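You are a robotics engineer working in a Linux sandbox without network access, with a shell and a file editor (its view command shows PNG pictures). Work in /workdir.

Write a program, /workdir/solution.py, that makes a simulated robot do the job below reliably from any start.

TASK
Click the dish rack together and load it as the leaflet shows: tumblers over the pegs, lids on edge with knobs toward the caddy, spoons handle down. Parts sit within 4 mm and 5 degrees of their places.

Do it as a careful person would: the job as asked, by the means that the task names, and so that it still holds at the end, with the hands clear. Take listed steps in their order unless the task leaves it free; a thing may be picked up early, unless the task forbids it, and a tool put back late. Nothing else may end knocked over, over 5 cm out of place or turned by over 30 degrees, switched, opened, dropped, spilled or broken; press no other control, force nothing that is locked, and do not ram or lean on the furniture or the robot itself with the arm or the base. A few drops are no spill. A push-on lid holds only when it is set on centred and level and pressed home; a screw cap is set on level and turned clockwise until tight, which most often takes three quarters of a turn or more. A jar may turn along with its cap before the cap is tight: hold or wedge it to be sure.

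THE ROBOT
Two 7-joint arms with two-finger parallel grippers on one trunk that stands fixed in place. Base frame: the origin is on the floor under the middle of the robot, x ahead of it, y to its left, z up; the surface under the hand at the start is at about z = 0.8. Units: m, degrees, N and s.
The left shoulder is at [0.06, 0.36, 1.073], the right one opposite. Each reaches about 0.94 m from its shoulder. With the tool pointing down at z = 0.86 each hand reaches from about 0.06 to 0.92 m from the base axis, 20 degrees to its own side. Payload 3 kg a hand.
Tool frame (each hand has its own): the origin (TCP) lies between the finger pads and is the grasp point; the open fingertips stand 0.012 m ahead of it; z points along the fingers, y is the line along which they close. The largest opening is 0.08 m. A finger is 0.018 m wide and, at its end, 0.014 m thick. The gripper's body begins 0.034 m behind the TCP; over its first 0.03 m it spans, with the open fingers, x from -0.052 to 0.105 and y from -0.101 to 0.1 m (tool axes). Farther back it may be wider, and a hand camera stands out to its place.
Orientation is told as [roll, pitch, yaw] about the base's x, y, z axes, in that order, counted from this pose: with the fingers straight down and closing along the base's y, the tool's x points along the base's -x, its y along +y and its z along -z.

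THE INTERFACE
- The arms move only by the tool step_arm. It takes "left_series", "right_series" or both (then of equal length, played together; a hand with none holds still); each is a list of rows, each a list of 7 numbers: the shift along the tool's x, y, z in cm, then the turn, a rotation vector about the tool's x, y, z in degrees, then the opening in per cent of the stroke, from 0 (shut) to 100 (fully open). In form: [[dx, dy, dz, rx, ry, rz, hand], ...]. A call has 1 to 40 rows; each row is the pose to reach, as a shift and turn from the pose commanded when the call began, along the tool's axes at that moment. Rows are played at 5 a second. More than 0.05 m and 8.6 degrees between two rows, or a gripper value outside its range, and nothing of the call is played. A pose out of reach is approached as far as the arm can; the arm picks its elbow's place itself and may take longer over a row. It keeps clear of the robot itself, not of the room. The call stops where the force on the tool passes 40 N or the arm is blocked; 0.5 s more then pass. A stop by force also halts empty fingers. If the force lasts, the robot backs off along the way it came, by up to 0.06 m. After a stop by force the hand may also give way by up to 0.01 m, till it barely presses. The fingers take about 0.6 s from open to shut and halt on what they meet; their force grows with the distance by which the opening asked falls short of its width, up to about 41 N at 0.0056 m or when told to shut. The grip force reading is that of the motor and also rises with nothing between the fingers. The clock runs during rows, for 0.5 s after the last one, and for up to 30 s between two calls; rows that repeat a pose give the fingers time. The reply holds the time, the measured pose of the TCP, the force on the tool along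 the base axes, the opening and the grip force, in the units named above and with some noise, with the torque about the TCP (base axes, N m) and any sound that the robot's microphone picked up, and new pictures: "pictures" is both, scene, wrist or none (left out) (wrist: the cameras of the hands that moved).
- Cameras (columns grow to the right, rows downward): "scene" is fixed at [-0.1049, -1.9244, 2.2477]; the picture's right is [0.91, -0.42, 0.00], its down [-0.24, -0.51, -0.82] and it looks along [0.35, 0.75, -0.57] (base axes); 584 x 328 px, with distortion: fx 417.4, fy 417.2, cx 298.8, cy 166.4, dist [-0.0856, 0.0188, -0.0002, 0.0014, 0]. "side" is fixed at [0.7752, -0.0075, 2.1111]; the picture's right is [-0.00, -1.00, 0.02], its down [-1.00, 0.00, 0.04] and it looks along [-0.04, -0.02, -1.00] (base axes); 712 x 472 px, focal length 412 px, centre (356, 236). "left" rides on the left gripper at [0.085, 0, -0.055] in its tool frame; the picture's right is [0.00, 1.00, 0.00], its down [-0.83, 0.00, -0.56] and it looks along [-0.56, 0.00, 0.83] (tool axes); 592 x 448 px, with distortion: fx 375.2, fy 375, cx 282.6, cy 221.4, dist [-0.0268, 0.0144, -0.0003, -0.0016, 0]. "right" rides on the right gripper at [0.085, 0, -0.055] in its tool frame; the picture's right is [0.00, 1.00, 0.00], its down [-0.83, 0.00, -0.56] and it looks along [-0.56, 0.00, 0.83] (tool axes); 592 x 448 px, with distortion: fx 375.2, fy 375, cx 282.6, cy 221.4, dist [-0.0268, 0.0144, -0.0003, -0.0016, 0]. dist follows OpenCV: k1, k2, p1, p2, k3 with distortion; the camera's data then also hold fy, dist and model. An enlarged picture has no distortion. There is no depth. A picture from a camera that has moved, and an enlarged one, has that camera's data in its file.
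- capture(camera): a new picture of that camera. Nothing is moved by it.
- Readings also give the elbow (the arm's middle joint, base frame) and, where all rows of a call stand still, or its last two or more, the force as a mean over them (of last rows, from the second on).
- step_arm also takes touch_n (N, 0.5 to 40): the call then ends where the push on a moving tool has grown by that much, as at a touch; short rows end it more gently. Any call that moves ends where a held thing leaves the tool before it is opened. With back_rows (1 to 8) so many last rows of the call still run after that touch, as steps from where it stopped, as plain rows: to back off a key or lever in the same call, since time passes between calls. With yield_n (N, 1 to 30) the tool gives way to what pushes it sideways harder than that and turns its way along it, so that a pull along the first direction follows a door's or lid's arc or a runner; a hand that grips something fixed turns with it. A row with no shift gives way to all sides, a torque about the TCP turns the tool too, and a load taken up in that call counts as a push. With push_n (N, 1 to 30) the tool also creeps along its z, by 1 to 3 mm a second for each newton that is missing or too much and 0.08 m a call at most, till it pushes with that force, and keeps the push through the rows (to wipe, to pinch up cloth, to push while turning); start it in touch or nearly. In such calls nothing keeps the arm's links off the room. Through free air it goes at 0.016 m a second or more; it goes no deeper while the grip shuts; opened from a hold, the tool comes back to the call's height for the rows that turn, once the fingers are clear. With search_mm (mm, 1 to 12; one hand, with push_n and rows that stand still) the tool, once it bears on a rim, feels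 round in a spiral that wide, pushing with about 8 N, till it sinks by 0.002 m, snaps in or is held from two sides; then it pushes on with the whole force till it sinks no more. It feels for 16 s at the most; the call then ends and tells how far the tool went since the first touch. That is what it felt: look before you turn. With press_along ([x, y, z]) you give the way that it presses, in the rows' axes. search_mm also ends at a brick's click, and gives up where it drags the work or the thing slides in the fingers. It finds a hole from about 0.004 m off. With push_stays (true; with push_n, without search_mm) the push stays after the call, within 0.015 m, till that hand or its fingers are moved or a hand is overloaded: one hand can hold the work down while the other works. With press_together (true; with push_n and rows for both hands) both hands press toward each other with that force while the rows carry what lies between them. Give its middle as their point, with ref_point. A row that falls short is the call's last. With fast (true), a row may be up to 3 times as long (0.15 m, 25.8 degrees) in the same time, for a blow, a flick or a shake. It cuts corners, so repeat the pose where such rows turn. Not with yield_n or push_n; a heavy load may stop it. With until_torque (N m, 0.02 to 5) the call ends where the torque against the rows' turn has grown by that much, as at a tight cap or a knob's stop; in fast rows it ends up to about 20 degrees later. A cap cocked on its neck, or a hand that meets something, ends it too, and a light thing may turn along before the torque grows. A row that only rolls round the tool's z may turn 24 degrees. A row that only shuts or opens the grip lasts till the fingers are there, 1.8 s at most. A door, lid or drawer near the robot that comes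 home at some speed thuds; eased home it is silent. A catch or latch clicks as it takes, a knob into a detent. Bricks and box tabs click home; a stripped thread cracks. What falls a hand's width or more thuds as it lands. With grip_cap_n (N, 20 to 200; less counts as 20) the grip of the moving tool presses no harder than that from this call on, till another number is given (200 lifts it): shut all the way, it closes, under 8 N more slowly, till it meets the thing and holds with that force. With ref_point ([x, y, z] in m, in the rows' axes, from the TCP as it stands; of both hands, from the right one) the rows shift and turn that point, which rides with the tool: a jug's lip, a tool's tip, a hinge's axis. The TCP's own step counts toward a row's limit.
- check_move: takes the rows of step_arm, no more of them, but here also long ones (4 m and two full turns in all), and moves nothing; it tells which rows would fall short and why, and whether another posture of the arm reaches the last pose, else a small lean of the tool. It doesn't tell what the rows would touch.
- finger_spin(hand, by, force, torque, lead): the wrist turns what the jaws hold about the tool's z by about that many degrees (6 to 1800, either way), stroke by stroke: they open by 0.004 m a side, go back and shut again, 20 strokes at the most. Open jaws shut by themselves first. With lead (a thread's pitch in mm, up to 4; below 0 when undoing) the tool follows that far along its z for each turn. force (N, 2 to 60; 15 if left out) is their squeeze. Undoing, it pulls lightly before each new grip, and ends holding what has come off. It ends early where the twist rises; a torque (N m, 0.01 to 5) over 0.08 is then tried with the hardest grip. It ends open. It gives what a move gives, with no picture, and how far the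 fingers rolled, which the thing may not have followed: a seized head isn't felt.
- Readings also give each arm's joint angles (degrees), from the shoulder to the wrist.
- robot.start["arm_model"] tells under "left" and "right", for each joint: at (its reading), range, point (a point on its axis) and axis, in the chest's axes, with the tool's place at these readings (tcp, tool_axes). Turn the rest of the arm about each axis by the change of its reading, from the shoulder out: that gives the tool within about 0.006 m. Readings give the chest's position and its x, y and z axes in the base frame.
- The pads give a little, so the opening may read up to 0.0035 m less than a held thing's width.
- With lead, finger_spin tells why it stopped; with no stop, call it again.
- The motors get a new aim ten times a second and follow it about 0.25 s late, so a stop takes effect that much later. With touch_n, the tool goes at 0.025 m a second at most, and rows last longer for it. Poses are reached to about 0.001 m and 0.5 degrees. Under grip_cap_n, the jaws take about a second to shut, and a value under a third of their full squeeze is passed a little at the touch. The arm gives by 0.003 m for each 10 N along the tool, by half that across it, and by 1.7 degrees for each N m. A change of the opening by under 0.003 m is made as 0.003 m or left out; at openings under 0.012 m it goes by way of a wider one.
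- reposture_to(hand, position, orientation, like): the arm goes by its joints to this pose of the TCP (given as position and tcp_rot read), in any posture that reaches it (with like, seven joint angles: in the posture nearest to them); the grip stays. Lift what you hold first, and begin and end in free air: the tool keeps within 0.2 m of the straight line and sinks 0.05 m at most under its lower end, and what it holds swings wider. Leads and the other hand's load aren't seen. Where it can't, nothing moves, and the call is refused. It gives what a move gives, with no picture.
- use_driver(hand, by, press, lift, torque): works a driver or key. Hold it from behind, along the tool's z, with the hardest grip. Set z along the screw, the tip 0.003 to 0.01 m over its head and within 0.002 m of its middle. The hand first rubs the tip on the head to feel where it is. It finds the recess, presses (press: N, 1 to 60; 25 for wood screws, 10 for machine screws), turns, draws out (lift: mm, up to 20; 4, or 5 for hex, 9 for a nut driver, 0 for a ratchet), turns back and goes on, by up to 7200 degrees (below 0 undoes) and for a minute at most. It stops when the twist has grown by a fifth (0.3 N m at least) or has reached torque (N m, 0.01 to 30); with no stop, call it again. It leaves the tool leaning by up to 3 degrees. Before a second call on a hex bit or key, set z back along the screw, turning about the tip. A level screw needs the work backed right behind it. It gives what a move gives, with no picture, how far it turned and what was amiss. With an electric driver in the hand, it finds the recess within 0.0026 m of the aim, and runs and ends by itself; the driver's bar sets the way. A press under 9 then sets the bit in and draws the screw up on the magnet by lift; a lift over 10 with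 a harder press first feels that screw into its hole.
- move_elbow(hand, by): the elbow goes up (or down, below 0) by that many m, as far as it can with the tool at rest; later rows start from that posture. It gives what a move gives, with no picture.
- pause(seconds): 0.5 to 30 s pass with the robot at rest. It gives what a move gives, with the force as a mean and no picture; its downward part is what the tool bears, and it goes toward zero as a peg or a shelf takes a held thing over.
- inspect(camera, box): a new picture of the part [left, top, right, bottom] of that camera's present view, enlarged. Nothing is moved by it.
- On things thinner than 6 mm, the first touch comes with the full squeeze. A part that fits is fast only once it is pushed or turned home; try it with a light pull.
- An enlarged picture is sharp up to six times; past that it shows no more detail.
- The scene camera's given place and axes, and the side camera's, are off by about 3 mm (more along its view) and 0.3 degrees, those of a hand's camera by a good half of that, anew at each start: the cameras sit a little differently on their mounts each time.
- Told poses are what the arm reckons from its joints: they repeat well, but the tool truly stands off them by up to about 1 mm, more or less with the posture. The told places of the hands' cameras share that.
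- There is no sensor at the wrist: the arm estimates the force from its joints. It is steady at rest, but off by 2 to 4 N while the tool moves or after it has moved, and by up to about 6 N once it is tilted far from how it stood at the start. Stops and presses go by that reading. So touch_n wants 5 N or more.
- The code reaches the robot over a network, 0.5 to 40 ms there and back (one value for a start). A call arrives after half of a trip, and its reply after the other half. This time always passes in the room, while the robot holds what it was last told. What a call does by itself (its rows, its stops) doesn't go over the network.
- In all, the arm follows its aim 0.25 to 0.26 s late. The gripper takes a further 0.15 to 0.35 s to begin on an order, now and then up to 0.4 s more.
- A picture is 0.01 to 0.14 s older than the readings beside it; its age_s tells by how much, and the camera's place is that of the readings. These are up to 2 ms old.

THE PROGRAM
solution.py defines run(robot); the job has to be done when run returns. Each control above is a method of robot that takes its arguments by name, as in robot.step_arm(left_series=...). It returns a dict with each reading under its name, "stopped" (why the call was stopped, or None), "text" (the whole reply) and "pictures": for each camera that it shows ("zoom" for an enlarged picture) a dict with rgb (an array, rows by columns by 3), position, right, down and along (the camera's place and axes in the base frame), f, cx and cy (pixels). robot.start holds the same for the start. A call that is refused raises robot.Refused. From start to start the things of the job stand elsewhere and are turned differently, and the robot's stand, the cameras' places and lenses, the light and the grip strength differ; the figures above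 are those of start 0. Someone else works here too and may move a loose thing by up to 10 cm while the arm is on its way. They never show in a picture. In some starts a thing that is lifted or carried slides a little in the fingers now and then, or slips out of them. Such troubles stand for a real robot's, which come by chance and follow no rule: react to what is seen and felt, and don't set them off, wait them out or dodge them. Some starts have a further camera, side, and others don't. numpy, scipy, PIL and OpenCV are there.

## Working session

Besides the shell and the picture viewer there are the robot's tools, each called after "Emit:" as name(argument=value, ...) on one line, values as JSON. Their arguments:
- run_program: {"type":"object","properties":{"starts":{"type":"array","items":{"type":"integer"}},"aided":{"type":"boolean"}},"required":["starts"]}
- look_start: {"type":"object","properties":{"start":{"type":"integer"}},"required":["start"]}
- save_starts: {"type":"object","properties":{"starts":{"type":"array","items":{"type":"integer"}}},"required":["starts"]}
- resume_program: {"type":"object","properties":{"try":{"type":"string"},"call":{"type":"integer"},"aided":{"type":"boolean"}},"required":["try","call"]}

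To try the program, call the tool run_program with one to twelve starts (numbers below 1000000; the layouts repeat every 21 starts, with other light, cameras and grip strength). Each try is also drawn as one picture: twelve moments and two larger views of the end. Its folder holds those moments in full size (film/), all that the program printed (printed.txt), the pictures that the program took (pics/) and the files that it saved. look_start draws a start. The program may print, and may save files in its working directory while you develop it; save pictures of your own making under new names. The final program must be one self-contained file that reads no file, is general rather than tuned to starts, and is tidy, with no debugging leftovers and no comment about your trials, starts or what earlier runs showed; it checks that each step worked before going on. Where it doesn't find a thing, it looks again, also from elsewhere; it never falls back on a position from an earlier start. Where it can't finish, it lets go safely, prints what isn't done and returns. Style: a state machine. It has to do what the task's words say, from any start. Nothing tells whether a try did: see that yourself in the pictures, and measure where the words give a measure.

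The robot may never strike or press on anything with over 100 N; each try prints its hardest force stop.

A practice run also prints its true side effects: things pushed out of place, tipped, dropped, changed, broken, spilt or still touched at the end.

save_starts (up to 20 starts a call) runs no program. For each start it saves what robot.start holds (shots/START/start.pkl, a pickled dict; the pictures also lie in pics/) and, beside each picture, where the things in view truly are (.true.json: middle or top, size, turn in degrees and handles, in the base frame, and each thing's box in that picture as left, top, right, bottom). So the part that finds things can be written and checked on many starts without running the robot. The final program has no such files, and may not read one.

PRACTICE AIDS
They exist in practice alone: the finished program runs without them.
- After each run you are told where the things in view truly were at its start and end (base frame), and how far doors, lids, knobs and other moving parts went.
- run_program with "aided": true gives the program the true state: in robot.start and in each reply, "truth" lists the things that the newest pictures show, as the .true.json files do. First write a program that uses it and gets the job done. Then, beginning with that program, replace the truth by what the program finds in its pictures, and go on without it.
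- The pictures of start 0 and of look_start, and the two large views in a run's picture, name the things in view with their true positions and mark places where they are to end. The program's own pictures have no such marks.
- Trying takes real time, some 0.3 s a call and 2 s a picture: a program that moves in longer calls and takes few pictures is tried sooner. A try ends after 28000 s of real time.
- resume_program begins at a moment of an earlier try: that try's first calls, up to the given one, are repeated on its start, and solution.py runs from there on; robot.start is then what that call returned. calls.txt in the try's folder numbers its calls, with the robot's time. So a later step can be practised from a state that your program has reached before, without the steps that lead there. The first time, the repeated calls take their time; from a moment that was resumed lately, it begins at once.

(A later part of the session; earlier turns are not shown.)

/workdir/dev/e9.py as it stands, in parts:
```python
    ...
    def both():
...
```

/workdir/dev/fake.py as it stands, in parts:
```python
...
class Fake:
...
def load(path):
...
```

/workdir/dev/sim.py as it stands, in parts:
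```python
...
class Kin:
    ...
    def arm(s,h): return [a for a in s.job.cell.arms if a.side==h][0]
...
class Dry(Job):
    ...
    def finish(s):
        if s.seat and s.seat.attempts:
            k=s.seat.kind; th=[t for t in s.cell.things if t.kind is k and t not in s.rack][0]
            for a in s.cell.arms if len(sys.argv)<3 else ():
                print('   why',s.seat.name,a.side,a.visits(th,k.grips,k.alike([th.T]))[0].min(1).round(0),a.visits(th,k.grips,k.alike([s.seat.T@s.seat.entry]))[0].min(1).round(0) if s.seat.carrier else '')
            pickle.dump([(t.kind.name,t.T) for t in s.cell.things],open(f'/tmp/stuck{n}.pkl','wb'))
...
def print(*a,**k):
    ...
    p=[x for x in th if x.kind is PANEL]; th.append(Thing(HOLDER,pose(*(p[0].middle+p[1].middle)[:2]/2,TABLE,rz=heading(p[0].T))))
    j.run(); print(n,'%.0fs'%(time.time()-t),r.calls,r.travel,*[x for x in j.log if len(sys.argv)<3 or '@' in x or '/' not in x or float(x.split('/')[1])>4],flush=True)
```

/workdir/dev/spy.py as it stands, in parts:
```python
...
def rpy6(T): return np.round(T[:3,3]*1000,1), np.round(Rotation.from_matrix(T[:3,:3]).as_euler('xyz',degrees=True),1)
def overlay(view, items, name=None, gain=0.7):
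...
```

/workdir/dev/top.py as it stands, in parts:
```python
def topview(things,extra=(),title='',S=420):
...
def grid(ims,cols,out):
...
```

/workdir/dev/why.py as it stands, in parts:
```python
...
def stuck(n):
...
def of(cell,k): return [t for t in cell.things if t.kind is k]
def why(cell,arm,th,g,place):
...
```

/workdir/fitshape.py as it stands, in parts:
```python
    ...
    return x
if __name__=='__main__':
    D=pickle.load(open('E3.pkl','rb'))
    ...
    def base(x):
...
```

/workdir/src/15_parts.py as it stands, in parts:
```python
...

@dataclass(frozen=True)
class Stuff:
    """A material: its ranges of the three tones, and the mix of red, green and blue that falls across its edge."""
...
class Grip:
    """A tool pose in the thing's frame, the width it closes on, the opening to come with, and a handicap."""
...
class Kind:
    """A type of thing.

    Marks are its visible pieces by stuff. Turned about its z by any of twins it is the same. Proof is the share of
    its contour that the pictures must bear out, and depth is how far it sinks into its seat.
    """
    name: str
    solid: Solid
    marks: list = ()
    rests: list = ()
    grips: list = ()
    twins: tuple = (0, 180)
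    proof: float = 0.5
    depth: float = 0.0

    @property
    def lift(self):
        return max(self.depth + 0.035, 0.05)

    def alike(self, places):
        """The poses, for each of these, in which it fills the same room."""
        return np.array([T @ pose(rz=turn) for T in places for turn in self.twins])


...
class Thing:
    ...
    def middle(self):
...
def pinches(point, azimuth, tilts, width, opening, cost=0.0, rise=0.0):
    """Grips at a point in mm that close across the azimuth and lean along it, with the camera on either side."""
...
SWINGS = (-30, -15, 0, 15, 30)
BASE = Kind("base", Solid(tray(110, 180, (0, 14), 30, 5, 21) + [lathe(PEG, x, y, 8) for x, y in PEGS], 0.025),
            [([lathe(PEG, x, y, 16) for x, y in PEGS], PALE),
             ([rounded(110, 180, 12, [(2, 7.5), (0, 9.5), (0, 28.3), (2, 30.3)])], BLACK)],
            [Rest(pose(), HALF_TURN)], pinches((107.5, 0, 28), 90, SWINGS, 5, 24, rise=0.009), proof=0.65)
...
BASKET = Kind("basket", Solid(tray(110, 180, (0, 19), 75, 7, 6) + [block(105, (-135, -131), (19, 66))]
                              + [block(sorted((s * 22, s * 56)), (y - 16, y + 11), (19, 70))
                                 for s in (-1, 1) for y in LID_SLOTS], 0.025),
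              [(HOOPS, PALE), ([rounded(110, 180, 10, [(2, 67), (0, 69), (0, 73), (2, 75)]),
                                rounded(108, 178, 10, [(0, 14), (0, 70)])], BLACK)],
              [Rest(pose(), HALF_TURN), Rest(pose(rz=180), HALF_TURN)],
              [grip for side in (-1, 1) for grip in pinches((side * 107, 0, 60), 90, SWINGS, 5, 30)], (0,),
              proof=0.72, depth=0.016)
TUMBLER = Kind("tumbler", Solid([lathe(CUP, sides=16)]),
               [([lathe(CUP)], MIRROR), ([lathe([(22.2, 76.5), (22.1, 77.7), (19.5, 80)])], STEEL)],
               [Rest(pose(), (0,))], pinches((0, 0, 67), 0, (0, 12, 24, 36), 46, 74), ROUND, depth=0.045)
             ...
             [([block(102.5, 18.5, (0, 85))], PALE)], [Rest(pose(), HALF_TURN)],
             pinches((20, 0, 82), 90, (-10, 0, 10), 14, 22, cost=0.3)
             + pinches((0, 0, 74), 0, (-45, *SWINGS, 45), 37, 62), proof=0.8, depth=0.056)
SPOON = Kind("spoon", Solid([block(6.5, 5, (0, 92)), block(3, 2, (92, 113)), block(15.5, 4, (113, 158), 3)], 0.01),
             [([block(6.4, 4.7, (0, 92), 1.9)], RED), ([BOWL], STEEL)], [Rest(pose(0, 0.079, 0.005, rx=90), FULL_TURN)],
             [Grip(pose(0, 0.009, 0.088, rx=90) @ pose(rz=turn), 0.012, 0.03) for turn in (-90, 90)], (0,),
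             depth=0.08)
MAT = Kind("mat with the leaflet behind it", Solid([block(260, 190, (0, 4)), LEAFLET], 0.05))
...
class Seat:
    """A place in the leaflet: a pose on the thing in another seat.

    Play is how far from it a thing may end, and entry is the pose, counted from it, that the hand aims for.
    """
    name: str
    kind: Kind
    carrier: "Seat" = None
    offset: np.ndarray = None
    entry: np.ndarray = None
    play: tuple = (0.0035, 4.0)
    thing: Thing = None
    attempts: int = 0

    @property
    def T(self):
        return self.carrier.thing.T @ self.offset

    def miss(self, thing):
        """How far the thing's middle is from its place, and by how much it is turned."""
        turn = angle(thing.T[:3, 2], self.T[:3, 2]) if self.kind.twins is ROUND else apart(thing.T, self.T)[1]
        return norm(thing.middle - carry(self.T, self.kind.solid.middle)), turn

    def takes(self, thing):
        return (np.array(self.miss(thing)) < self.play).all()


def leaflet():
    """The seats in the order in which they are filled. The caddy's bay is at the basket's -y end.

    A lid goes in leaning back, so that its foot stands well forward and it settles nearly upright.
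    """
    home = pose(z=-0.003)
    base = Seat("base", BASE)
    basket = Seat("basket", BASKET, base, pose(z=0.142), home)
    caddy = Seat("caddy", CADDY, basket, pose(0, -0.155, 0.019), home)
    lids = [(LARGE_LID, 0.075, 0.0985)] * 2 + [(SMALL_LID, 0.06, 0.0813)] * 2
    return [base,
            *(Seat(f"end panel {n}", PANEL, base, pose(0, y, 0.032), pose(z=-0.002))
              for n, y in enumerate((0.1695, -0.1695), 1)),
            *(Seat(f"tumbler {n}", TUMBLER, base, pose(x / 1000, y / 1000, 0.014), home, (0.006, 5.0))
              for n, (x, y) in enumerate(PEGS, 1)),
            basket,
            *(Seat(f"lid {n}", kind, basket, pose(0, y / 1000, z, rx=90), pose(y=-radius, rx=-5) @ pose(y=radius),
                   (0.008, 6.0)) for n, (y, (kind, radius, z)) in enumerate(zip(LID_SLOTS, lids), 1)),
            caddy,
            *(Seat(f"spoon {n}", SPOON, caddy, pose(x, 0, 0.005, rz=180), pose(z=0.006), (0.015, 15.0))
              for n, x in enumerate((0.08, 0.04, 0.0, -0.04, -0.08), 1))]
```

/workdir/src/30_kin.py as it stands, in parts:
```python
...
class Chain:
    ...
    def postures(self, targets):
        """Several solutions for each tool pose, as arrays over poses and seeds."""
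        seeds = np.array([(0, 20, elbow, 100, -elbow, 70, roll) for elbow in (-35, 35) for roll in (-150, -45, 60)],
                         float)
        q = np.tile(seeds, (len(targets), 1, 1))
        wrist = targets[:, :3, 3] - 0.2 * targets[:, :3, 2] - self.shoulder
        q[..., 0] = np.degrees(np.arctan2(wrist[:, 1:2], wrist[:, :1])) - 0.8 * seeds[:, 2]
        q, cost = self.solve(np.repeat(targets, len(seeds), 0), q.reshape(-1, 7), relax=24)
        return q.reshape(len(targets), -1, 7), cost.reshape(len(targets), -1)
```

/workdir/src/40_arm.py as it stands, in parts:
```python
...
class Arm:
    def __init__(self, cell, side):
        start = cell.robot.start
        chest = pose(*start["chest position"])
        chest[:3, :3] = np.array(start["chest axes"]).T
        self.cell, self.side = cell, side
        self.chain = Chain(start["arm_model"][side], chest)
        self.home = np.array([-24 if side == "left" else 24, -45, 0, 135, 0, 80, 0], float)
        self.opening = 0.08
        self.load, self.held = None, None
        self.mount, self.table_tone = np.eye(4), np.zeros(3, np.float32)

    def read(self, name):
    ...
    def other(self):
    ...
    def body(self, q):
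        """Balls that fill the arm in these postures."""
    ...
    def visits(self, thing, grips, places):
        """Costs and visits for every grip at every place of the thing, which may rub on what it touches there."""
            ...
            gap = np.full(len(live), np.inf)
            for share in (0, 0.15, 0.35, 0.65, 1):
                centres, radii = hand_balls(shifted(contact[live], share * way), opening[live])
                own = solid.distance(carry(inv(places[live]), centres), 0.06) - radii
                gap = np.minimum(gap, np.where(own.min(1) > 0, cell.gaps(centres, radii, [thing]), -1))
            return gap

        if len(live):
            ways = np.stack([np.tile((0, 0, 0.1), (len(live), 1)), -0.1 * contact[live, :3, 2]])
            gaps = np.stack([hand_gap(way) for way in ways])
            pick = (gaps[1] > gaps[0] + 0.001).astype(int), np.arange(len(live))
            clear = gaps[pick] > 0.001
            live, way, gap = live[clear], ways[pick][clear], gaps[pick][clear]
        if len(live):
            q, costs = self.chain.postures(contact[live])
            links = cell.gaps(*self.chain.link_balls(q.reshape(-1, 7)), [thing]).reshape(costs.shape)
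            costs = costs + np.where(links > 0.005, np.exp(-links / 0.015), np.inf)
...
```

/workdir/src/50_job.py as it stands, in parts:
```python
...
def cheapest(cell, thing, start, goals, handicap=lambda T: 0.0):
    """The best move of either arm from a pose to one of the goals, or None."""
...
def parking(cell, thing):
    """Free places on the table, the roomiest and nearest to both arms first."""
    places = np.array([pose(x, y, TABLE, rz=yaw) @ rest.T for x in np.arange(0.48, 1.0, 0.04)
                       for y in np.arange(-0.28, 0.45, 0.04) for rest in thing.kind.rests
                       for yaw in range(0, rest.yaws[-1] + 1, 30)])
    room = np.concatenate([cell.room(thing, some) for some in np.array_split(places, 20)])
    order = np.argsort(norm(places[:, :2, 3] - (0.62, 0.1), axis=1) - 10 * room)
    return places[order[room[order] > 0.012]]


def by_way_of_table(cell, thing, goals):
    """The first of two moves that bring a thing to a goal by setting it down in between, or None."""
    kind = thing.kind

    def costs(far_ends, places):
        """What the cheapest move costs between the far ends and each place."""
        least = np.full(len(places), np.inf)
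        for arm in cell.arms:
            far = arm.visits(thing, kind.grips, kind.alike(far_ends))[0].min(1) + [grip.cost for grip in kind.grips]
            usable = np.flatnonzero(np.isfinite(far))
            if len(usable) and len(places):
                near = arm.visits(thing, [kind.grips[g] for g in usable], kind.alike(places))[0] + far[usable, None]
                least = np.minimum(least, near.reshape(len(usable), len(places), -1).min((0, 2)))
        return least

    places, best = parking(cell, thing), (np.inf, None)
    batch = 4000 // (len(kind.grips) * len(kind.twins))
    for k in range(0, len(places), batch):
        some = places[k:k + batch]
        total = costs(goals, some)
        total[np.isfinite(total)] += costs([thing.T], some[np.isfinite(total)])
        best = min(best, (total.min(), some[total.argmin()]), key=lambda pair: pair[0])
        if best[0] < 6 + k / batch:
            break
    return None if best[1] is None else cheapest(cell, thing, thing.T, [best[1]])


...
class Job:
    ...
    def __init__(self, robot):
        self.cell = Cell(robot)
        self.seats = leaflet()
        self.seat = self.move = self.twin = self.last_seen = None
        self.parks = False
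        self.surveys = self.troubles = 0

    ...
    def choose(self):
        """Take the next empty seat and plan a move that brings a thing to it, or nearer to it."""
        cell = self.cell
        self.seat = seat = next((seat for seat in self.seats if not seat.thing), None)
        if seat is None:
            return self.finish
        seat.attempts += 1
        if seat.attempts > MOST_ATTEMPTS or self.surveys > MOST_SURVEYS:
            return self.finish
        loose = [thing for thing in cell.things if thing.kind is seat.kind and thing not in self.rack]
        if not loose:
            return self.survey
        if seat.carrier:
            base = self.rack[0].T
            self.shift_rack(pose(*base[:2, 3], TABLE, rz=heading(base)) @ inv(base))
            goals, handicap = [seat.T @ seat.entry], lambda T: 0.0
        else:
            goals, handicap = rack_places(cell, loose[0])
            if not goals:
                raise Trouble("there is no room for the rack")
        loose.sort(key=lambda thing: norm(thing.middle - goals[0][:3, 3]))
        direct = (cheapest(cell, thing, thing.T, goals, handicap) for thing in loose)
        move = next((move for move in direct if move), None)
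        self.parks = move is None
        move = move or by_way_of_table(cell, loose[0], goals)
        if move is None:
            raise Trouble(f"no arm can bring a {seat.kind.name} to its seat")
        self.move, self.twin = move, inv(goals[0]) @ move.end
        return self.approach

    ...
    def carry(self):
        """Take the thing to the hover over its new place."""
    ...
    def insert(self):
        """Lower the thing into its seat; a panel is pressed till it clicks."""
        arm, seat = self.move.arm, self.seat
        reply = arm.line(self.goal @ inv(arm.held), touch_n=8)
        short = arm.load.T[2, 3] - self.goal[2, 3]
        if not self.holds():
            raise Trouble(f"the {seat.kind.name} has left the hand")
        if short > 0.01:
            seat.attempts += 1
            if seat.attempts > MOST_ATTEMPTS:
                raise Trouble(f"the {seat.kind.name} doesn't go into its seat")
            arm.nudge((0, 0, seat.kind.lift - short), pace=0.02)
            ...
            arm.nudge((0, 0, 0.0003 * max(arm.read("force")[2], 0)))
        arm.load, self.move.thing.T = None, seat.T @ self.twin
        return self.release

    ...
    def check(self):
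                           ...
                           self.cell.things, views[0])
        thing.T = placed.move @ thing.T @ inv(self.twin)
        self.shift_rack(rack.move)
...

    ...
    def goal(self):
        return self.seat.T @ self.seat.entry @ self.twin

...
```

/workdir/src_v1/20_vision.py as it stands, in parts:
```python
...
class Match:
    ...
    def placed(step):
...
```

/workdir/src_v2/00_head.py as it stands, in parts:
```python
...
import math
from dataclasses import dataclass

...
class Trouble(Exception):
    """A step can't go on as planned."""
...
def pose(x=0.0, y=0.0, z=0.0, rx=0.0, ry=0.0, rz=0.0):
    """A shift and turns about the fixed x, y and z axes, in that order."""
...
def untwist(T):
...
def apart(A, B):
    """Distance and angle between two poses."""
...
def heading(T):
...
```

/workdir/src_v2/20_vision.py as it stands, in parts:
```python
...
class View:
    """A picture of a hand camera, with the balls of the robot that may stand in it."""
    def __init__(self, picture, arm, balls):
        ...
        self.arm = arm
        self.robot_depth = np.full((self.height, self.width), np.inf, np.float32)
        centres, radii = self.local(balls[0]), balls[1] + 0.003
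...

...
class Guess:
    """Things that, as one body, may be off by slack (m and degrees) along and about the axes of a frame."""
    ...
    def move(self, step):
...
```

```bash
cd /workdir && python - <<'E'
p='src/15_parts.py'; s=open(p).read()
s=s.replace("""             pinches((20, 0, 82), 90, (-10, 0, 10), 14, 22, cost=0.3)
             + pinches((0, 0, 74), 0, (-45, *SWINGS, 45), 37, 62), proof=0.8, depth=0.056)""","""             pinches((20, 0, 82), 90, (-12, 0, 12), 14, 22) + pinches((60, 0, 82), 90, (-12, 0, 12), 14, 22, cost=0.3)
             + pinches((0, 0, 74), 0, SWINGS, 37, 62) + pinches((-60, 0, 76), 0, (30, 45), 37, 56, cost=3),
             proof=0.8, depth=0.056)""")
s=s.replace("""[grip for side in (-1, 1) for grip in pinches((side * 107, 0, 60), 90, SWINGS, 5, 30)], (0,),""","""[grip for x in (-107, 107) for y in (0, -35, 35)
               for grip in pinches((x, y, 60), 90, SWINGS, 5, 30, cost=abs(y) / 10, rise=0.008)], (0,),""")
s=s.replace('''    depth: float = 0.0
''','''    depth: float = 0.0
    hover: float = 0.1
''').replace("""             depth=0.08)""","""             depth=0.08, hover=0.055)""")
s=s.replace('''its contour that the pictures must bear out, and depth is how far it sinks into its seat.''','''its contour that the pictures must bear out. It sinks into its seat by depth, and the hand waits hover away from it.''')
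open(p,'w').write(s)
p='src/40_arm.py'; s=open(p).read()
s=s.replace("""ways = np.stack([np.tile((0, 0, 0.1), (len(live), 1)), -0.1 * contact[live, :3, 2]])""","""ways = thing.kind.hover * np.stack([np.tile((0, 0, 1), (len(live), 1)), -contact[live, :3, 2]])""")
s=s.replace('-24 if side == "left" else 24','-24 if side == "left" else 45')
open(p,'w').write(s)
p='src/50_job.py'; s=open(p).read()
s=s.replace("""for x in np.arange(0.48, 1.0, 0.04)
                       for y in np.arange(-0.28, 0.45, 0.04) for rest""","""for x in np.arange(0.46, 1.0, 0.025)
                       for y in np.arange(-0.28, 0.45, 0.025) for rest""").replace("np.array_split(places, 20)","np.array_split(places, 60)")
open(p,'w').write(s)
E
time bash dev/all9.sh dev/sim.py
```

```text
approach: there is no room for the left arm
Not done: tumbler 2, tumbler 3, tumbler 4, tumbler 5, tumble
0 4s 71 23 bas:l2/7@0.76,-0.02,176
1 21s 347 124 bas:r9/4@0.76,-0.07,176 cad:l25/7 spo:r0/5 spo:r0/5 spo:r0/5 spo:r0/5 spo:r0/5
2 23s 349 126 bas:r5/1@0.76,-0.08,180 cad:l25/8 spo:r0/6 spo:r0/5 spo:r0/5 spo:r0/5 spo:r0/5
3 25s 363 130 bas:r5/1@0.76,-0.10,180 cadP:l5/1@0.64,0.22,90 spo:r0/6 spo:r0/6 spo:r0/5 spo:r0/5 spo:r0/5
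4 25s 361 128 bas:r5/1@0.76,-0.11,180 basP:l33/2@0.86,0.35,90 cad:r22/7 spo:r0/7 spo:r0/6 spo:r0/5 spo:r0/5 spo:r0/5
choose: no arm can bring a spoon to its seat
Not done: spoon 1, spoon 2, spoon 3, spoon 4, spoon 5
5 23s 268 89 bas:r7/4@0.76,-0.06,-176 basP:l33/2@0.84,0.35,90 cad:r22/6
choose: no arm can bring a spoon to its seat
Not done: spoon 1, spoon 2, spoon 3, spoon 4, spoon 5
6 22s 270 91 bas:r0/4@0.77,-0.10,180 basP:l9/5@0.84,0.30,0
choose: no arm can bring a spoon to its seat
Not done: spoon 1, spoon 2, spoon 3, spoon 4, spoon 5
7 19s 273 94 bas:r9/4@0.77,-0.09,-176 cadP:l0/1@0.64,0.25,-90 cad:r10/5
8 25s 361 128 bas:r5/1@0.76,-0.09,180 cadP:l14/1@0.56,0.37,0 cad:r25/9 spo:r0/6 spo:r0/5 spo:r0/5 spo:r0/5 spo:r0/5
9 23s 349 126 bas:r5/2@0.77,-0.09,176 cad:l25/8 spo:r0/6 spo:r0/5 spo:r0/5 spo:r0/5 spo:r0/5
10 20s 340 117 bas:r7/3@0.76,-0.05,180 cad:r22/6 spo:r0/6 spo:r0/5 spo:r0/5 spo:r0/5 spo:r0/5
11 20s 348 125 bas:r5/1@0.76,-0.10,180 cad:r22/6 spo:r0/6 spo:r0/6 spo:r0/6 spo:r0/5 spo:r0/5
carry: the left arm finds no free way
carry: the left arm finds no free way
carry: the left arm finds no free way
carry: the left arm finds no free way
carry: the left arm finds no free way
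carry: the left arm finds no free way
carry: the left arm finds no free way
Not done: caddy, spoon 1, spoon 2, spoon 3, spoon 4, spoon 5
12 42s 309 82 bas:r5/2@0.76,-0.05,180 cad:l25/7 cad:l25/7 cad:l25/7 cad:l25/7 cad:l25/7 cad:l25/7 cad:l25/7
approach: there is no room for the left arm
Not done: tumbler 2, tumbler 3, tumbler 4, tumbler 5, tumble
13 4s 68 20 bas:r5/3@0.76,-0.03,180
choose: no arm can bring a spoon to its seat
Not done: spoon 1, spoon 2, spoon 3, spoon 4, spoon 5
14 12s 257 88 bas:r5/2@0.77,-0.13,180 cad:r25/12
choose: no arm can bring a spoon to its seat
Not done: spoon 1, spoon 2, spoon 3, spoon 4, spoon 5
15 19s 269 90 bas:r5/2@0.76,-0.14,180 basP:l6/2@0.79,0.27,-60
16 35s 380 137 bas:r5/1@0.76,-0.10,180 basP:l30/3@0.91,0.32,90 cadP:l2/1@0.74,0.22,180 cad:r22/7 spo:r0/7 spo:r0/5 spo:r0/5 spo:r0/5 spo:r0/5
17 26s 360 127 bas:r5/1@0.76,-0.09,180 basP:l33/1@0.84,0.35,90 cad:r25/9 spo:r0/6 spo:r0/5 spo:r0/5 spo:r0/5 spo:r0/5
choose: no arm can bring a spoon to its seat
Not done: spoon 1, spoon 2, spoon 3, spoon 4, spoon 5
18 23s 281 92 bas:r5/2@0.77,-0.11,180 basP:l32/2@0.86,0.32,90 cadP:l14/1@0.56,0.40,30 cad:r22/6
choose: no arm can bring a spoon to its seat
Not done: spoon 1, spoon 2, spoon 3, spoon 4, spoon 5
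19 17s 268 89 bas:r3/4@0.78,-0.08,180 cadP:l0/1@0.49,0.22,-90
20 29s 363 130 bas:r5/1@0.76,-0.09,180 cadP:l2/1@0.64,0.17,-120 spo:r0/6 spo:r0/6 spo:r0/5 spo:r0/5 spo:r0/5
real	3m51.512s
user	7m33.397s
sys	0m0.820s
```

```bash
cd /workdir && cat > dev/t17.py <<'E'
exec(open('dev/why.py').read())
for n in (0,13):
    cell=stuck(n); L,R=cell.arms; base=of(cell,BASE)[0]
    print(L.chain.low,L.chain.high)
    goal=base.T@pose(0.048,0,0.011)
    for th in of(cell,TUMBLER):
        if th.T[2,3]>0.81: continue
        m=cheapest(cell,th,th.T,[goal])
        if m is None: print('none',th.T[:2,3]); continue
        a,ra=m.arm.body(m.take.q_empty); b,rb=m.arm.other.body(m.arm.other.home); D=cdist(a[0],b[0])-ra[:,None]-rb; i,j=np.unravel_index(D.argmin(),D.shape)
        print(th.T[:2,3],m.arm.side,m.cost,D.min(),a[0,i],b[0,j],len(ra),i,j)
    for k in (2,3,4,5,6,7): print(k,min((why(cell,R,th,TUMBLER.grips[k],goal@pose(rz=a)) for a in (180,195,210,225,240,270)),key=lambda s:-float(s.split()[1])))
E
python dev/t17.py
```

```text
[-164.  -99. -164.    6. -164.  -33. -209.] [164.  99. 164. 174. 164. 179. 119.]
[ 0.56 -0.48] right 2.026678467001981 0.4843111555631408 [ 0.198 -0.326  1.372] [-0.069  0.243  1.355] 91 83 80
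[ 0.47  -0.371] left 2.0730766649055132 -0.042604688351627056 [ 0.29  -0.071  1.215] [ 0.273 -0.083  1.243] 91 88 0
[ 0.465 -0.476] right 2.4533824019737924 0.44214093310615227 [ 0.12  -0.311  1.395] [-0.069  0.243  1.355] 91 83 80
[ 0.555 -0.585] right 1.8994925341154834 0.4878524478194483 [ 0.078 -0.367  1.277] [-0.069  0.243  1.355] 91 78 80
[ 0.46  -0.581] right 2.292608767006424 0.49123869356113753 [ 0.077 -0.371  1.277] [-0.069  0.243  1.355] 91 78 80
2 up 13 tumble 0 | back 13 tumble 0 | wrist 0.86 ik inf links 40
3 up 13 tumble 0 | back 13 tumble 0 | wrist 0.86 ik inf links 40
4 up 12 tumble 0 | back 12 tumble 0 | wrist 0.90 ik inf links -33
5 up 12 tumble 0 | back 12 tumble 0 | wrist 0.90 ik inf links 40
6 up 10 tumble 0 | back 10 tumble 0 | wrist 0.93 ik inf links -32
7 up 10 tumble 0 | back 10 tumble 0 | wrist 0.93 ik inf links -12
[-164.  -99. -164.    6. -164.  -33. -209.] [164.  99. 164. 174. 164. 179. 119.]
[ 0.555 -0.531] right 1.9282775526001055 0.47774200190462685 [ 0.069 -0.363  1.389] [-0.068  0.243  1.355] 91 79 80
[ 0.551 -0.426] right 2.0640481860205657 0.4684434949906024 [ 0.166 -0.322  1.385] [-0.068  0.243  1.355] 91 83 80
[ 0.457 -0.429] right 2.518365597058633 0.4297506447963136 [ 0.104 -0.303  1.396] [-0.068  0.243  1.355] 91 83 80
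[ 0.46  -0.534] right 2.358722092947125 0.4814372424768332 [ 0.072 -0.366  1.389] [-0.068  0.243  1.355] 91 79 80
[ 0.454 -0.324] left 2.044631170447461 -0.030874176684401285 [ 0.29  -0.038  1.242] [ 0.27  -0.08   1.243] 91 88 3
2 up 13 tumble 0 | back 13 tumble 0 | wrist 0.86 ik inf links -17
3 up 13 tumble 0 | back 13 tumble 0 | wrist 0.86 ik inf links -8
4 up 12 tumble 0 | back 12 tumble 0 | wrist 0.90 ik inf links -1
5 up 12 tumble 0 | back 12 tumble 0 | wrist 0.90 ik inf links 40
6 up 10 tumble 0 | back -4 mat wi 1 | wrist 0.93 ik inf links 40
7 up 10 tumble 0 | back 10 tumble 0 | wrist 0.93 ik inf links -12
```

```bash
cd /workdir && python - <<'E'
p='src/40_arm.py'; s=open(p).read()
s=s.replace('-24 if side == "left" else 45','-24 if side == "left" else -40')
open(p,'w').write(s)
p='src/30_kin.py'; s=open(p).read()
s=s.replace("q[..., 0] = np.degrees(np.arctan2(wrist[:, 1:2], wrist[:, :1])) - 0.8 * seeds[:, 2]","q[..., 0] = self.axes[0, 2] * np.degrees(np.arctan2(wrist[:, 1:2], wrist[:, :1])) - 0.8 * seeds[:, 2]")
open(p,'w').write(s)
p='src/15_parts.py'; s=open(p).read()
s=s.replace('''Play is how far from it a thing may end, and entry is the pose, counted from it, that the hand aims for.''','''Entries are the poses, counted from it, that the hand may aim for, and play is how far off a thing may end.''')
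s=s.replace("    entry: np.ndarray = None\n","    entries: list = ()\n")
s=s.replace("    attempts: int = 0\n\n    @property\n    def T(self):\n        return self.carrier","    attempts: int = 0\n\n    @property\n    def T(self):\n        return self.carrier")
s=s.replace("home = pose(z=-0.003)","home = [pose(z=-0.003)]").replace("pose(0, y, 0.032), pose(z=-0.002))","pose(0, y, 0.032), [pose(z=-0.002)])")
s=s.replace("pose(y=-radius, rx=-5) @ pose(y=radius),","[pose(y=-radius, rx=-5) @ pose(y=radius)],")
s=s.replace("""pose(x, 0, 0.005, rz=180), pose(z=0.006), (0.015, 15.0))""","""pose(x, 0, 0.005, rz=180),
                   [pose(z=0.006, rz=turn) for turn in (0, -10, -20)], (0.015, 45.0))""")
open(p,'w').write(s)
p='src/50_job.py'; s=open(p).read()
s=s.replace("goals, handicap = [seat.T @ seat.entry], lambda T: 0.0","goals = [seat.T @ entry for entry in seat.entries]\n            handicap = lambda T: seat.kind is SPOON and apart(T, seat.T)[1] / 8")
s=s.replace("self.move, self.twin = move, inv(goals[0]) @ move.end","self.move, self.entry = move, seat.carrier and inv(seat.T) @ move.end")
s=s.replace("self.seat = self.move = self.twin = self.last_seen","self.seat = self.move = self.entry = self.last_seen")
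s=s.replace("return self.seat.T @ self.seat.entry @ self.twin","return self.seat.T @ self.entry")
s=s.replace("arm.load, self.move.thing.T = None, seat.T @ self.twin","arm.load, self.move.thing.T = None, seat.T")
s=s.replace("thing.T = placed.move @ thing.T @ inv(self.twin)","thing.T = placed.move @ thing.T")
open(p,'w').write(s)
E
sed -i "s/k.alike(\[s.seat.T@s.seat.entry\])/k.alike([s.seat.T@s.seat.entries[0]])/; s/float(x.split('\/')\[1\])>4/float(x.split('\/')[1])>(7 if 'spo' in x else 4)/" dev/sim.py; time bash dev/all9.sh dev/sim.py
```

```text
choose: no arm can bring a spoon to its seat
Not done: spoon 5
0 20s 326 113 bas:l2/7@0.76,-0.02,176 bas:l10/10 cad:r22/7
1 21s 349 126 bas:r9/4@0.76,-0.07,176 cad:l25/7
2 20s 350 127 bas:r5/1@0.76,-0.08,180 cad:l25/8
3 23s 362 129 bas:r5/1@0.76,-0.10,180 cadP:l5/1@0.64,0.22,90
4 22s 358 125 bas:r5/1@0.76,-0.11,180 basP:l33/2@0.86,0.35,90 cad:r22/7
5 23s 353 120 bas:r7/4@0.76,-0.06,-176 basP:l33/2@0.84,0.35,90 cad:r22/6 spo:r0/8
6 27s 364 131 bas:r0/4@0.77,-0.10,180 basP:l9/5@0.84,0.30,0
7 23s 367 134 bas:r9/4@0.77,-0.09,-176 cadP:l0/1@0.64,0.25,-90 cad:r10/5 spo:r0/8
8 21s 358 125 bas:r5/1@0.76,-0.09,180 cadP:l14/1@0.56,0.37,0 cad:r25/9
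9 19s 350 127 bas:r5/2@0.77,-0.09,176 cad:l25/8
10 17s 342 119 bas:r7/3@0.76,-0.05,180 cad:r22/6
11 17s 347 124 bas:r5/1@0.76,-0.10,180 cad:r22/6
12 20s 341 118 bas:r5/2@0.76,-0.05,180 cad:l25/7
13 24s 353 120 bas:r5/3@0.76,-0.03,180 basP:l33/2@0.86,0.37,90
14 18s 348 125 bas:r5/2@0.77,-0.13,180 cad:r25/12
15 21s 359 126 bas:r5/2@0.76,-0.14,180 basP:l6/2@0.79,0.27,-60
16 29s 378 135 bas:r5/1@0.76,-0.10,180 basP:l30/3@0.91,0.32,90 cadP:l2/1@0.74,0.22,180 cad:r22/7
17 22s 358 125 bas:r5/1@0.76,-0.09,180 basP:l33/1@0.84,0.35,90 cad:r25/9
18 26s 373 130 bas:r5/2@0.77,-0.11,180 basP:l32/2@0.86,0.32,90 cadP:l19/1@0.56,0.40,-150 cad:r22/6 spo:r0/8
19 24s 366 133 bas:r3/4@0.78,-0.08,180 cadP:l0/1@0.49,0.22,-90
20 26s 365 132 bas:r5/1@0.76,-0.09,180 cadP:l2/1@0.64,0.17,-120
real	3m57.914s
user	7m41.691s
sys	0m0.887s
```

```bash
cd /workdir && python - <<'E'
p='src/15_parts.py'; s=open(p).read()
s=s.replace("""             [Grip(pose(0, 0.009, 0.088, rx=90) @ pose(rz=turn), 0.012, 0.03) for turn in (-90, 90)], (0,),
             depth=0.08, hover=0.055)""","""             [Grip(pose(0, y, z, rx=90 - tilt) @ pose(rz=turn), 0.012, 0.03, (0.088 - z) * 20) for turn in (-90, 90)
              for y, z, tilt in ((0.009, 0.088, 0), (0.009, 0.05, 0), (0.012, 0.05, 30), (0.012, 0.025, 30), (0.012, 0.07, -30))],
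             (0,), depth=0.08, hover=0.055)""")
open(p,'w').write(s)
p='src/50_job.py'; s=open(p).read()
s=s.replace('''    """The first of two moves that bring a thing to a goal by setting it down in between, or None."""''','''    """The first of two moves that bring a thing to a goal by setting it down in between, with the cost of both."""''')
s=s.replace('''    return None if best[1] is None else cheapest(cell, thing, thing.T, [best[1]])
''','''    move = None if best[1] is None else cheapest(cell, thing, thing.T, [best[1]])
    return move and replace(move, cost=best[0] + DETOUR_COST)
''')
s=s.replace('''@dataclass
class Move:''','''DETOUR_COST = 1.5


@dataclass
class Move:''')
s=s.replace('''        move = next((move for move in direct if move), None)
        self.parks = move is None
        move = move or by_way_of_table(cell, loose[0], goals)
        if move is None:
            raise Trouble(f"no arm can bring a {seat.kind.name} to its seat")
''','''        direct = next((move for move in direct if move), None)
        detour = by_way_of_table(cell, loose[0], goals) if direct is None or direct.cost > 6.5 else None
        move = min(filter(None, (direct, detour)), key=lambda move: move.cost, default=None)
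        if move is None:
            raise Trouble(f"no arm can bring a {seat.kind.name} to its seat")
        self.parks = move is detour
''')
open(p,'w').write(s)
p='src/00_head.py'; s=open(p).read()
s=s.replace("from dataclasses import dataclass","from dataclasses import dataclass, replace")
open(p,'w').write(s)
E
cat > dev/wrap.py <<'E'


# ================= development wrapper (not part of the final program)
import os as _os, pickle as _pickle, time as _time, zlib as _zlib, traceback as _tb
RESUME = None
_os.makedirs('rec', exist_ok=True)
_log = open('log.txt', 'w')
def LOG(*a): _log.write(' '.join(str(x) for x in a) + '\n'); _log.flush()
def R1(v, k=1000): return '[' + ' '.join('%.1f' % (x * k) for x in v) + ']'
KINDS = {k.name: k for k in list(globals().values()) if isinstance(k, Kind)}
class Spy:
    def __init__(s, robot): s._r = robot; s.start = robot.start; s.Refused = robot.Refused; s.n = 0; s.truth = []; s.t = 0
    def __getattr__(s, name):
        def f(**kw):
            try: l = getattr(s._r, name)(**kw)
            except s.Refused as e:
                LOG('  REFUSED', name, str(e)[:300]); raise
            s.n += 1; s.t = l.get('time_s', s.t)
            if 'truth' in l and l.get('pictures'): s.truth = l['truth']
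            h = kw.get('hand') or ('left' if 'left_series' in kw else 'right' if 'right_series' in kw else None)
            if h:
                extra = [x[:200] for x in l['text'].split('\n') if not x.startswith(('left_', 'right_', 'chest', 'time_s', 'pictures', 'left joints', 'right joints', 'stops so far', 'truth'))]
                LOG(f"  #{s.n} t={l['time_s']} {h[0]} {name[:4]} p={l[h+'_position']} r={l[h+'_tcp_rot']} F={l[h+'_force']} w={l[h+'_grip_width']}", *extra)
                if any('heard' in x and 'snap' not in x for x in extra): print(f'  #{s.n}', *extra)
            return l
        return f
_look = Arm.look
def look(self):
    v = _look(self); v.n = self.cell.robot.n; v.truth = self.cell.robot.truth; v.tool = self.T; return v
Arm.look = look
def pack(v):
    d = dict(v.__dict__); d['arm'] = v.arm.side; d['tone'] = v.arm.table_tone; d['mount'] = v.arm.mount
    d['robot_depth'] = _zlib.compress(v.robot_depth.astype(np.float16).tobytes()); d['rgb'] = cv2.imencode('.png', v.rgb)[1]; return d
_fit, _seen, TAG = fit, set(), ['']
def fit(views, guesses, others=(), exact=None, **kw):
    out = _fit(views, guesses, others, exact, **kw)
    if TAG[0] != 'survey':
        if views[0].n not in _seen:
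            _seen.add(views[0].n)
            _pickle.dump(dict(views=[pack(v) for v in views], guesses=[([(t.kind.name, t.T) for t in g.things], g.slack, g.frame) for g in guesses],
                              others=[(t.kind.name, t.T) for t in others if all(t not in g.things for g in guesses)], exact=exact is not None),
                         open(f'rec/{views[0].n:04d}_{TAG[0]}_{guesses[0].things[0].kind.name.split()[-1]}.pkl', 'wb'))
        txt = []
        for g, m in zip(guesses, out):
            d = untwist(inv(g.frame) @ m.move @ g.frame); txt.append(f'{g.things[0].kind.name} {R1(d[:3])} {R1(d[3:], 57.3)} s={m.support:.2f} n={m.points}')
        LOG(f'    fit@{views[0].n}', TAG[0], ' | '.join(txt))
    return out
class DevJob(Job):
    def note(s, *a): print(*a); LOG(*a)
    def save(s):
        c = s.cell
        _pickle.dump(dict(things=[(t.kind.name, t.T) for t in c.things], seats=[c.things.index(x.thing) if x.thing else None for x in s.seats],
                          arms=[(a.mount, a.table_tone, a.opening) for a in c.arms], start={k: v for k, v in s.start0.items() if k != 'pictures'}),
                     open(f'rec/state{c.robot.n:04d}.pkl', 'wb'))
for _name in [n for n, f in vars(Job).items() if callable(f) and n in 'survey choose approach grasp carry set_down align insert release check recover put_aside inspect finish'.split()]:
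    def _wrap(name):
        def state(s):
            TAG[0] = name; LOG('STATE', name, s.seat.name if s.seat else '')
            if name == 'choose': s.save()
            t = _time.time()
            try: nxt = getattr(Job, name)(s)
            except Trouble as e: LOG('TROUBLE', e); print(f'#{s.cell.robot.n}', s.seat.name if s.seat else '', end=' '); raise
            if name == 'survey': s.note('survey', s.surveys, '%.0fs' % (_time.time() - t), {k: sum(t.kind.name == k and t not in s.rack for t in s.cell.things) for k in {t.kind.name for t in s.cell.things}}.values()); LOG(*[f'{t.kind.name}{R1(t.middle)}{heading(t.T):.0f}' for t in s.cell.things])
            if name == 'choose' and s.move and nxt == s.approach:
                m = s.move; s.head = f"#{s.cell.robot.n} {s.seat.name}{' PARK' if s.parks else ''} {m.arm.side[0]}{[g is m.grip for g in m.thing.kind.grips].index(True)}/{m.cost:.0f}"; LOG(s.head, R1(m.thing.middle), R1(m.end[:3, 3]))
            if name == 'check':
                th = s.move.thing
                if s.seat.carrier and not s.parks:
                    d = carry(inv(s.seat.carrier.thing.T), th.middle) - carry(s.seat.offset, th.kind.solid.middle)
                    s.note(s.head, R1(d), '%.1f' % s.seat.miss(th)[1], '' if s.seat.thing else 'REJECTED')
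                else: s.note(s.head, R1(th.middle[:2]), '%.0f' % heading(th.T))
            return nxt
        state.__name__ = name
        return state
    setattr(DevJob, _name, _wrap(_name))
def run(robot):
    spy = Spy(robot); t0 = _time.time()
    if RESUME:
        d = _pickle.load(open(RESUME, 'rb')); spy.start = d['start']; spy.n = int(RESUME[-8:-4])
    job = DevJob(spy); job.start0 = spy.start
    if RESUME:
        c = job.cell; c.reading = robot.start; c.things = [Thing(KINDS[k], T) for k, T in d['things']]
        for x, k in zip(job.seats, d['seats']): x.thing = None if k is None else c.things[k]
        for a, v in zip(c.arms, d['arms']): a.mount, a.table_tone, a.opening = v
        job.surveys = 1; first = job.survey
        def once(): del job.survey; return job.choose
        job.survey = once
    job.run()
    print('calls', spy.n, 'sim', spy.t, 'real %.0f' % (_time.time() - t0))
E
cat > dev/rec.py <<'E'
exec(open('/workdir/dev/fake.py').read())
import zlib,os
KINDS={k.name:k for k in list(globals().values()) if isinstance(k,Kind)}
class A: pass
def loadrec(path):
    d=pickle.load(open(path,'rb')); arms={}; views=[]
    for p in d['views']:
        v=View.__new__(View); v.__dict__.update(p)
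        a=arms.setdefault(p['arm'],A()); a.side=p['arm']; a.mount=p['mount']; a.table_tone=p['tone']; v.arm=a
        v.rgb=cv2.imdecode(p['rgb'],1); v.robot_depth=np.frombuffer(zlib.decompress(p['robot_depth']),np.float16).reshape(v.height,v.width).astype(np.float32); views.append(v)
    guesses=[Guess([Thing(KINDS[k],T) for k,T in th],sl,fr) for th,sl,fr in d['guesses']]
    return views,guesses,[Thing(KINDS[k],T) for k,T in d['others']],views[0] if d['exact'] else None
def R1(v,k=1000): return '['+' '.join('%.1f'%(x*k) for x in v)+']'
def show(paths,out='v/rec.png',cols=2,scale=0.6,refit=True):
    ims=[]
    for path in paths:
        views,gs,others,exact=loadrec(path); ms=fit(views,gs,others,exact)
        ths=[Thing(t.kind,(m.move if refit else np.eye(4))@t.T) for g,m in zip(gs,ms) for t in g.things]
        for v in views:
            im=overlay(v,[(t.kind,t.T,others+[o for o in ths if o is not t]) for t in ths])[...,::-1].copy()
            cv2.putText(im,os.path.basename(path)[:-4]+' '+v.arm.side+' '+' '.join('%.2f'%m.support for m in ms),(8,30),0,1,(0,255,255),2); ims.append(cv2.resize(im,None,fx=scale,fy=scale,interpolation=cv2.INTER_AREA))
    while len(ims)%cols: ims.append(ims[0]*0)
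    cv2.imwrite(out,np.vstack([np.hstack(ims[i:i+cols]) for i in range(0,len(ims),cols)]))
if __name__=='__main__' and sys.argv[0].endswith('rec.py'):
    run_,cols,scale,*ns=sys.argv[1:]
    show([glob.glob(f'/workdir/runs/{run_}_*/rec/{int(n):04d}_*')[0] for n in ns],cols=int(cols),scale=float(scale))
E
python dev/sim.py 0 14 && ./mk.sh dev/wrap.py
```

```text
choose: no arm can bring a basket to its seat
Not done: basket, lid 1, lid 2, lid 3, lid 4, caddy, spoon 1
0 17s 168 55 basP:r9/5@0.81,-0.03,-120 bas:r5/5@0.76,-0.01,180
14 25s 362 129 bas:r5/2@0.77,-0.13,180 cadP:l3/5@0.66,0.20,-60
```

```bash
cd /workdir && cat > dev/t17.py <<'E'
exec(open('dev/why.py').read())
cell=stuck(0); L,R=cell.arms; bk=of(cell,BASKET)[0]; base=of(cell,BASE)[0]
print(rpy6(bk.T),rpy6(base.T))
for a in (L,R): print(a.visits(bk,BASKET.grips,BASKET.alike([bk.T]))[0].reshape(6,10).round(0), a.visits(bk,BASKET.grips,BASKET.alike([base.T@pose(z=0.139)]))[0].reshape(6,10).round(0),sep='\n')
pl=parking(cell,bk); print(len(pl))
grid([topview(cell.things,[Thing(BASKET,T) for T in pl[:1]],0)],1,'v/top.png')
E
python dev/t17.py
```

```text
(array([877.1, 356.1, 800.3]), array([-0.1,  0.1, 87.2])) (array([760., -10., 800.]), array([ 0.,  0., -0.]))
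[[inf inf inf inf inf inf inf inf inf inf]
 [inf inf inf inf inf inf inf inf inf inf]
 [inf inf inf inf inf inf inf inf inf inf]
 [ 1. inf  2.  1. inf inf inf inf inf inf]
 [ 2. inf inf inf inf inf inf inf inf inf]
 [ 1. inf  1.  0.  3.  2. inf inf inf inf]]
[[ 1. inf  2.  0.  4.  0. inf  0. inf  1.]
 [ 1. inf  2.  0. inf  0. inf  1. inf inf]
 [ 1. inf  2.  0.  3.  0. inf  0. inf  1.]
 [inf inf inf inf inf inf inf inf inf inf]
 [inf inf inf inf inf inf inf inf inf inf]
 [inf inf inf inf inf inf inf inf inf inf]]
[[inf inf inf inf inf inf inf inf inf inf]
 [inf inf inf inf inf inf inf inf inf inf]
 [inf inf inf inf inf inf inf inf inf inf]
 [inf inf inf inf inf inf inf inf inf inf]
 [inf inf inf inf inf inf inf inf inf inf]
 [inf inf inf inf inf inf inf inf inf inf]]
[[ 1. inf  0. inf  0.  3.  0.  2. inf  1.]
 [ 0. inf  0. inf  0.  3.  0.  2. inf  1.]
 [inf inf  1. inf  0. inf  0.  2. inf  1.]
 [inf inf inf inf inf inf inf inf inf inf]
 [inf inf inf inf inf inf inf inf inf inf]
 [inf inf inf inf inf inf inf inf inf inf]]
64
```

View /workdir/v/top.png

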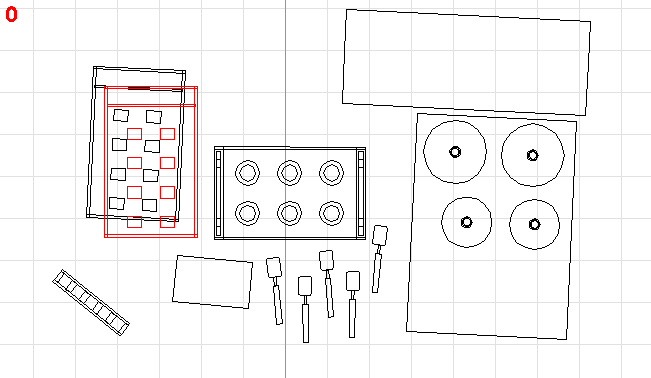

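```bash
cd /workdir && python - <<'E'
p='src/15_parts.py'; s=open(p).read()
s=s.replace("""               for grip in pinches((x, y, 60), 90, SWINGS, 5, 30, cost=abs(y) / 10, rise=0.008)], (0,),""","""               for grip in pinches((x, y, 60), 90, SWINGS, 5, 30, cost=abs(y) / 10, rise=0.008)]
              + pinches((0, 177, 60), 0, SWINGS, 5, 30, cost=2, rise=0.008), (0,),""")
open(p,'w').write(s)
p='src/50_job.py'; s=open(p).read()
s=s.replace("if direct is None or direct.cost > 6.5 else None","if not direct or seat.carrier and direct.cost > 6.5 else None")
open(p,'w').write(s)
E
python dev/sim.py 0 && ./mk.sh dev/wrap.py
```

```text
0 43s 369 126 bas:l2/7@0.76,-0.02,176 end:l5/1 end:r4/1 tum:l7/4 tum:l4/2 tum:r7/2 tum:r2/2 tum:r3/1 tum:r7/2 bas:l67/3 lid:r2/2 lid:r1/2 lid:r2/4 lid:r1/4 cadP:l19/5@0.56,0.35,180 cad:r7/3 spo:r0/5 spo:r0/5 spo:r0/5 spo:r0/5 spoP:l7/10@0.50,-0.10,150 spo:r0/5
```

Emit:
run_program(starts=[0], aided=true)

```text
start 0: the program ran to its end; ended at 997 s after 720 calls; force stops 0; side effects: none; picture: runs/025_start0/film.png
truly, at the start (base frame, m): rack base middle [0.881, -0.001, 0.829], turned -80.0 degrees; small tumbler middle [0.469, -0.372, 0.844], turned -93.0 degrees; small tumbler middle [0.465, -0.477, 0.844], turned -93.0 degrees; small tumbler middle [0.46, -0.582, 0.844], turned -93.0 degrees; small tumbler middle [0.564, -0.376, 0.844], turned -93.0 degrees; small tumbler middle [0.56, -0.481, 0.844], turned -93.0 degrees; small tumbler middle [0.555, -0.586, 0.844], turned -93.0 degrees; rack basket middle [0.877, 0.356, 0.837], turned -93.0 degrees; large washed lid middle [0.858, -0.404, 0.823], turned -93.0 degrees; large washed lid middle [0.85, -0.589, 0.823], turned -93.0 degrees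; small washed lid middle [0.691, -0.432, 0.823], turned -83.0 degrees; small washed lid middle [0.686, -0.594, 0.823], turned 11.0 degrees; spoon caddy middle [0.5, 0.463, 0.842], turned 51.0 degrees; red-handled spoon middle [0.528, 0.023, 0.805], turned 96.0 degrees; red-handled spoon middle [0.484, -0.047, 0.805], turned 91.0 degrees; red-handled spoon middle [0.545, -0.102, 0.805], turned 94.0 degrees
truly, at the end (base frame, m): rack base middle [0.761, -0.018, 0.829], turned -4.0 degrees; small tumbler middle [0.809, -0.022, 0.854], turned -37.0 degrees; small tumbler middle [0.72, 0.084, 0.854], turned -141.0 degrees; small tumbler middle [0.706, -0.115, 0.854], turned 23.0 degrees; small tumbler middle [0.816, 0.078, 0.854], turned 9.0 degrees; small tumbler middle [0.803, -0.12, 0.854], turned -7.0 degrees; small tumbler middle [0.714, -0.015, 0.854], turned 8.0 degrees; rack basket middle [0.763, -0.018, 0.979], turned 176.0 degrees; large washed lid middle [0.772, 0.119, 1.042], turned -176.0 degrees; large washed lid middle [0.766, 0.035, 1.039], turned 178.0 degrees; small washed lid middle [0.761, -0.033, 1.022], turned 170.0 degrees; small washed lid middle [0.757, -0.103, 1.022], turned -4.0 degrees; spoon caddy middle [0.751, -0.173, 1.003], turned -4.0 degrees; red-handled spoon middle [0.712, -0.169, 1.045], turned 176.0 degrees; red-handled spoon middle [0.752, -0.171, 1.045], turned 176.0 degrees; red-handled spoon middle [0.832, -0.177, 1.045], turned 176.0 degrees
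survey 1 52s dict_values([2, 2, 1, 1, 6, 2, 1, 5, 1, 1])
#28 base l2/7 [760.1 -19.3] -4
#46 end panel 1 l4/1 [-0.4 -1.9 -0.1] 0.4 
#89 end panel 2 grasp: the panel didn't come up
survey 2 61s dict_values([2, 2, 1, 1, 6, 1, 0, 5, 1, 1])
#129 end panel 2 r5/1 [-0.1 0.8 -0.6] 0.4 
#162 tumbler 1 l7/4 [0.5 -0.1 0.5] 0.2 
#186 tumbler 2 l4/2 [-0.0 -0.8 0.1] 1.5 
#211 tumbler 3 r7/2 [0.7 1.3 0.7] 0.2 
#237 tumbler 4 r2/2 [0.0 -0.4 0.4] 0.7 
#262 tumbler 5 r3/1 [0.0 0.1 0.3] 0.0 
#287 tumbler 6 r7/2 [-0.7 0.5 0.9] 0.8 
#312 basket l67/3 [0.2 -0.5 0.2] 0.3 
#337 lid 1 r2/3 [2.8 0.3 -1.4] 1.3 
  #372 heard: thud stopped (right hand): the held thing left the tool; the commanded pose is now the measured one
#372 lid 2 carry: the right arm was stopped: stopped (right hand): the held thing left the tool; the commanded pose is now the measured one
survey 3 47s dict_values([2, 1, 1, 0, 0, 0, 0, 5, 1, 1])
#408 lid 2 r2/3 [-1.2 -1.4 0.4] 0.9 
#432 lid 3 r2/4 [0.8 -1.3 -0.4] 1.3 
#457 lid 4 r1/4 [-0.1 -1.6 0.4] 1.9 
#482 caddy PARK l19/5 [559.8 344.6] 180
#499 caddy r7/3 [-0.4 -0.8 -0.3] 0.4 
#525 spoon 1 r0/5 [1.5 1.7 0.3] 1.4 
#551 spoon 2 r0/5 [0.2 -3.1 4.3] 0.5 
#576 spoon 3 r0/5 [1.5 1.3 0.0] 1.0 
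#601 spoon 4 r0/5 [-0.0 0.1 0.3] 1.6 
#627 spoon 5 PARK l7/10 [535.2 -30.3] 150
#653 spoon 5 approach: the spoon is no longer where it was
survey 4 33s dict_values([0, 0, 1, 0, 0, 0, 0, 1, 1, 0])
#693 spoon 5 r0/5 [-0.0 0.2 0.1] 1.3 
The rack is clicked together and loaded.
calls 719 sim 997.3 real 1126
```

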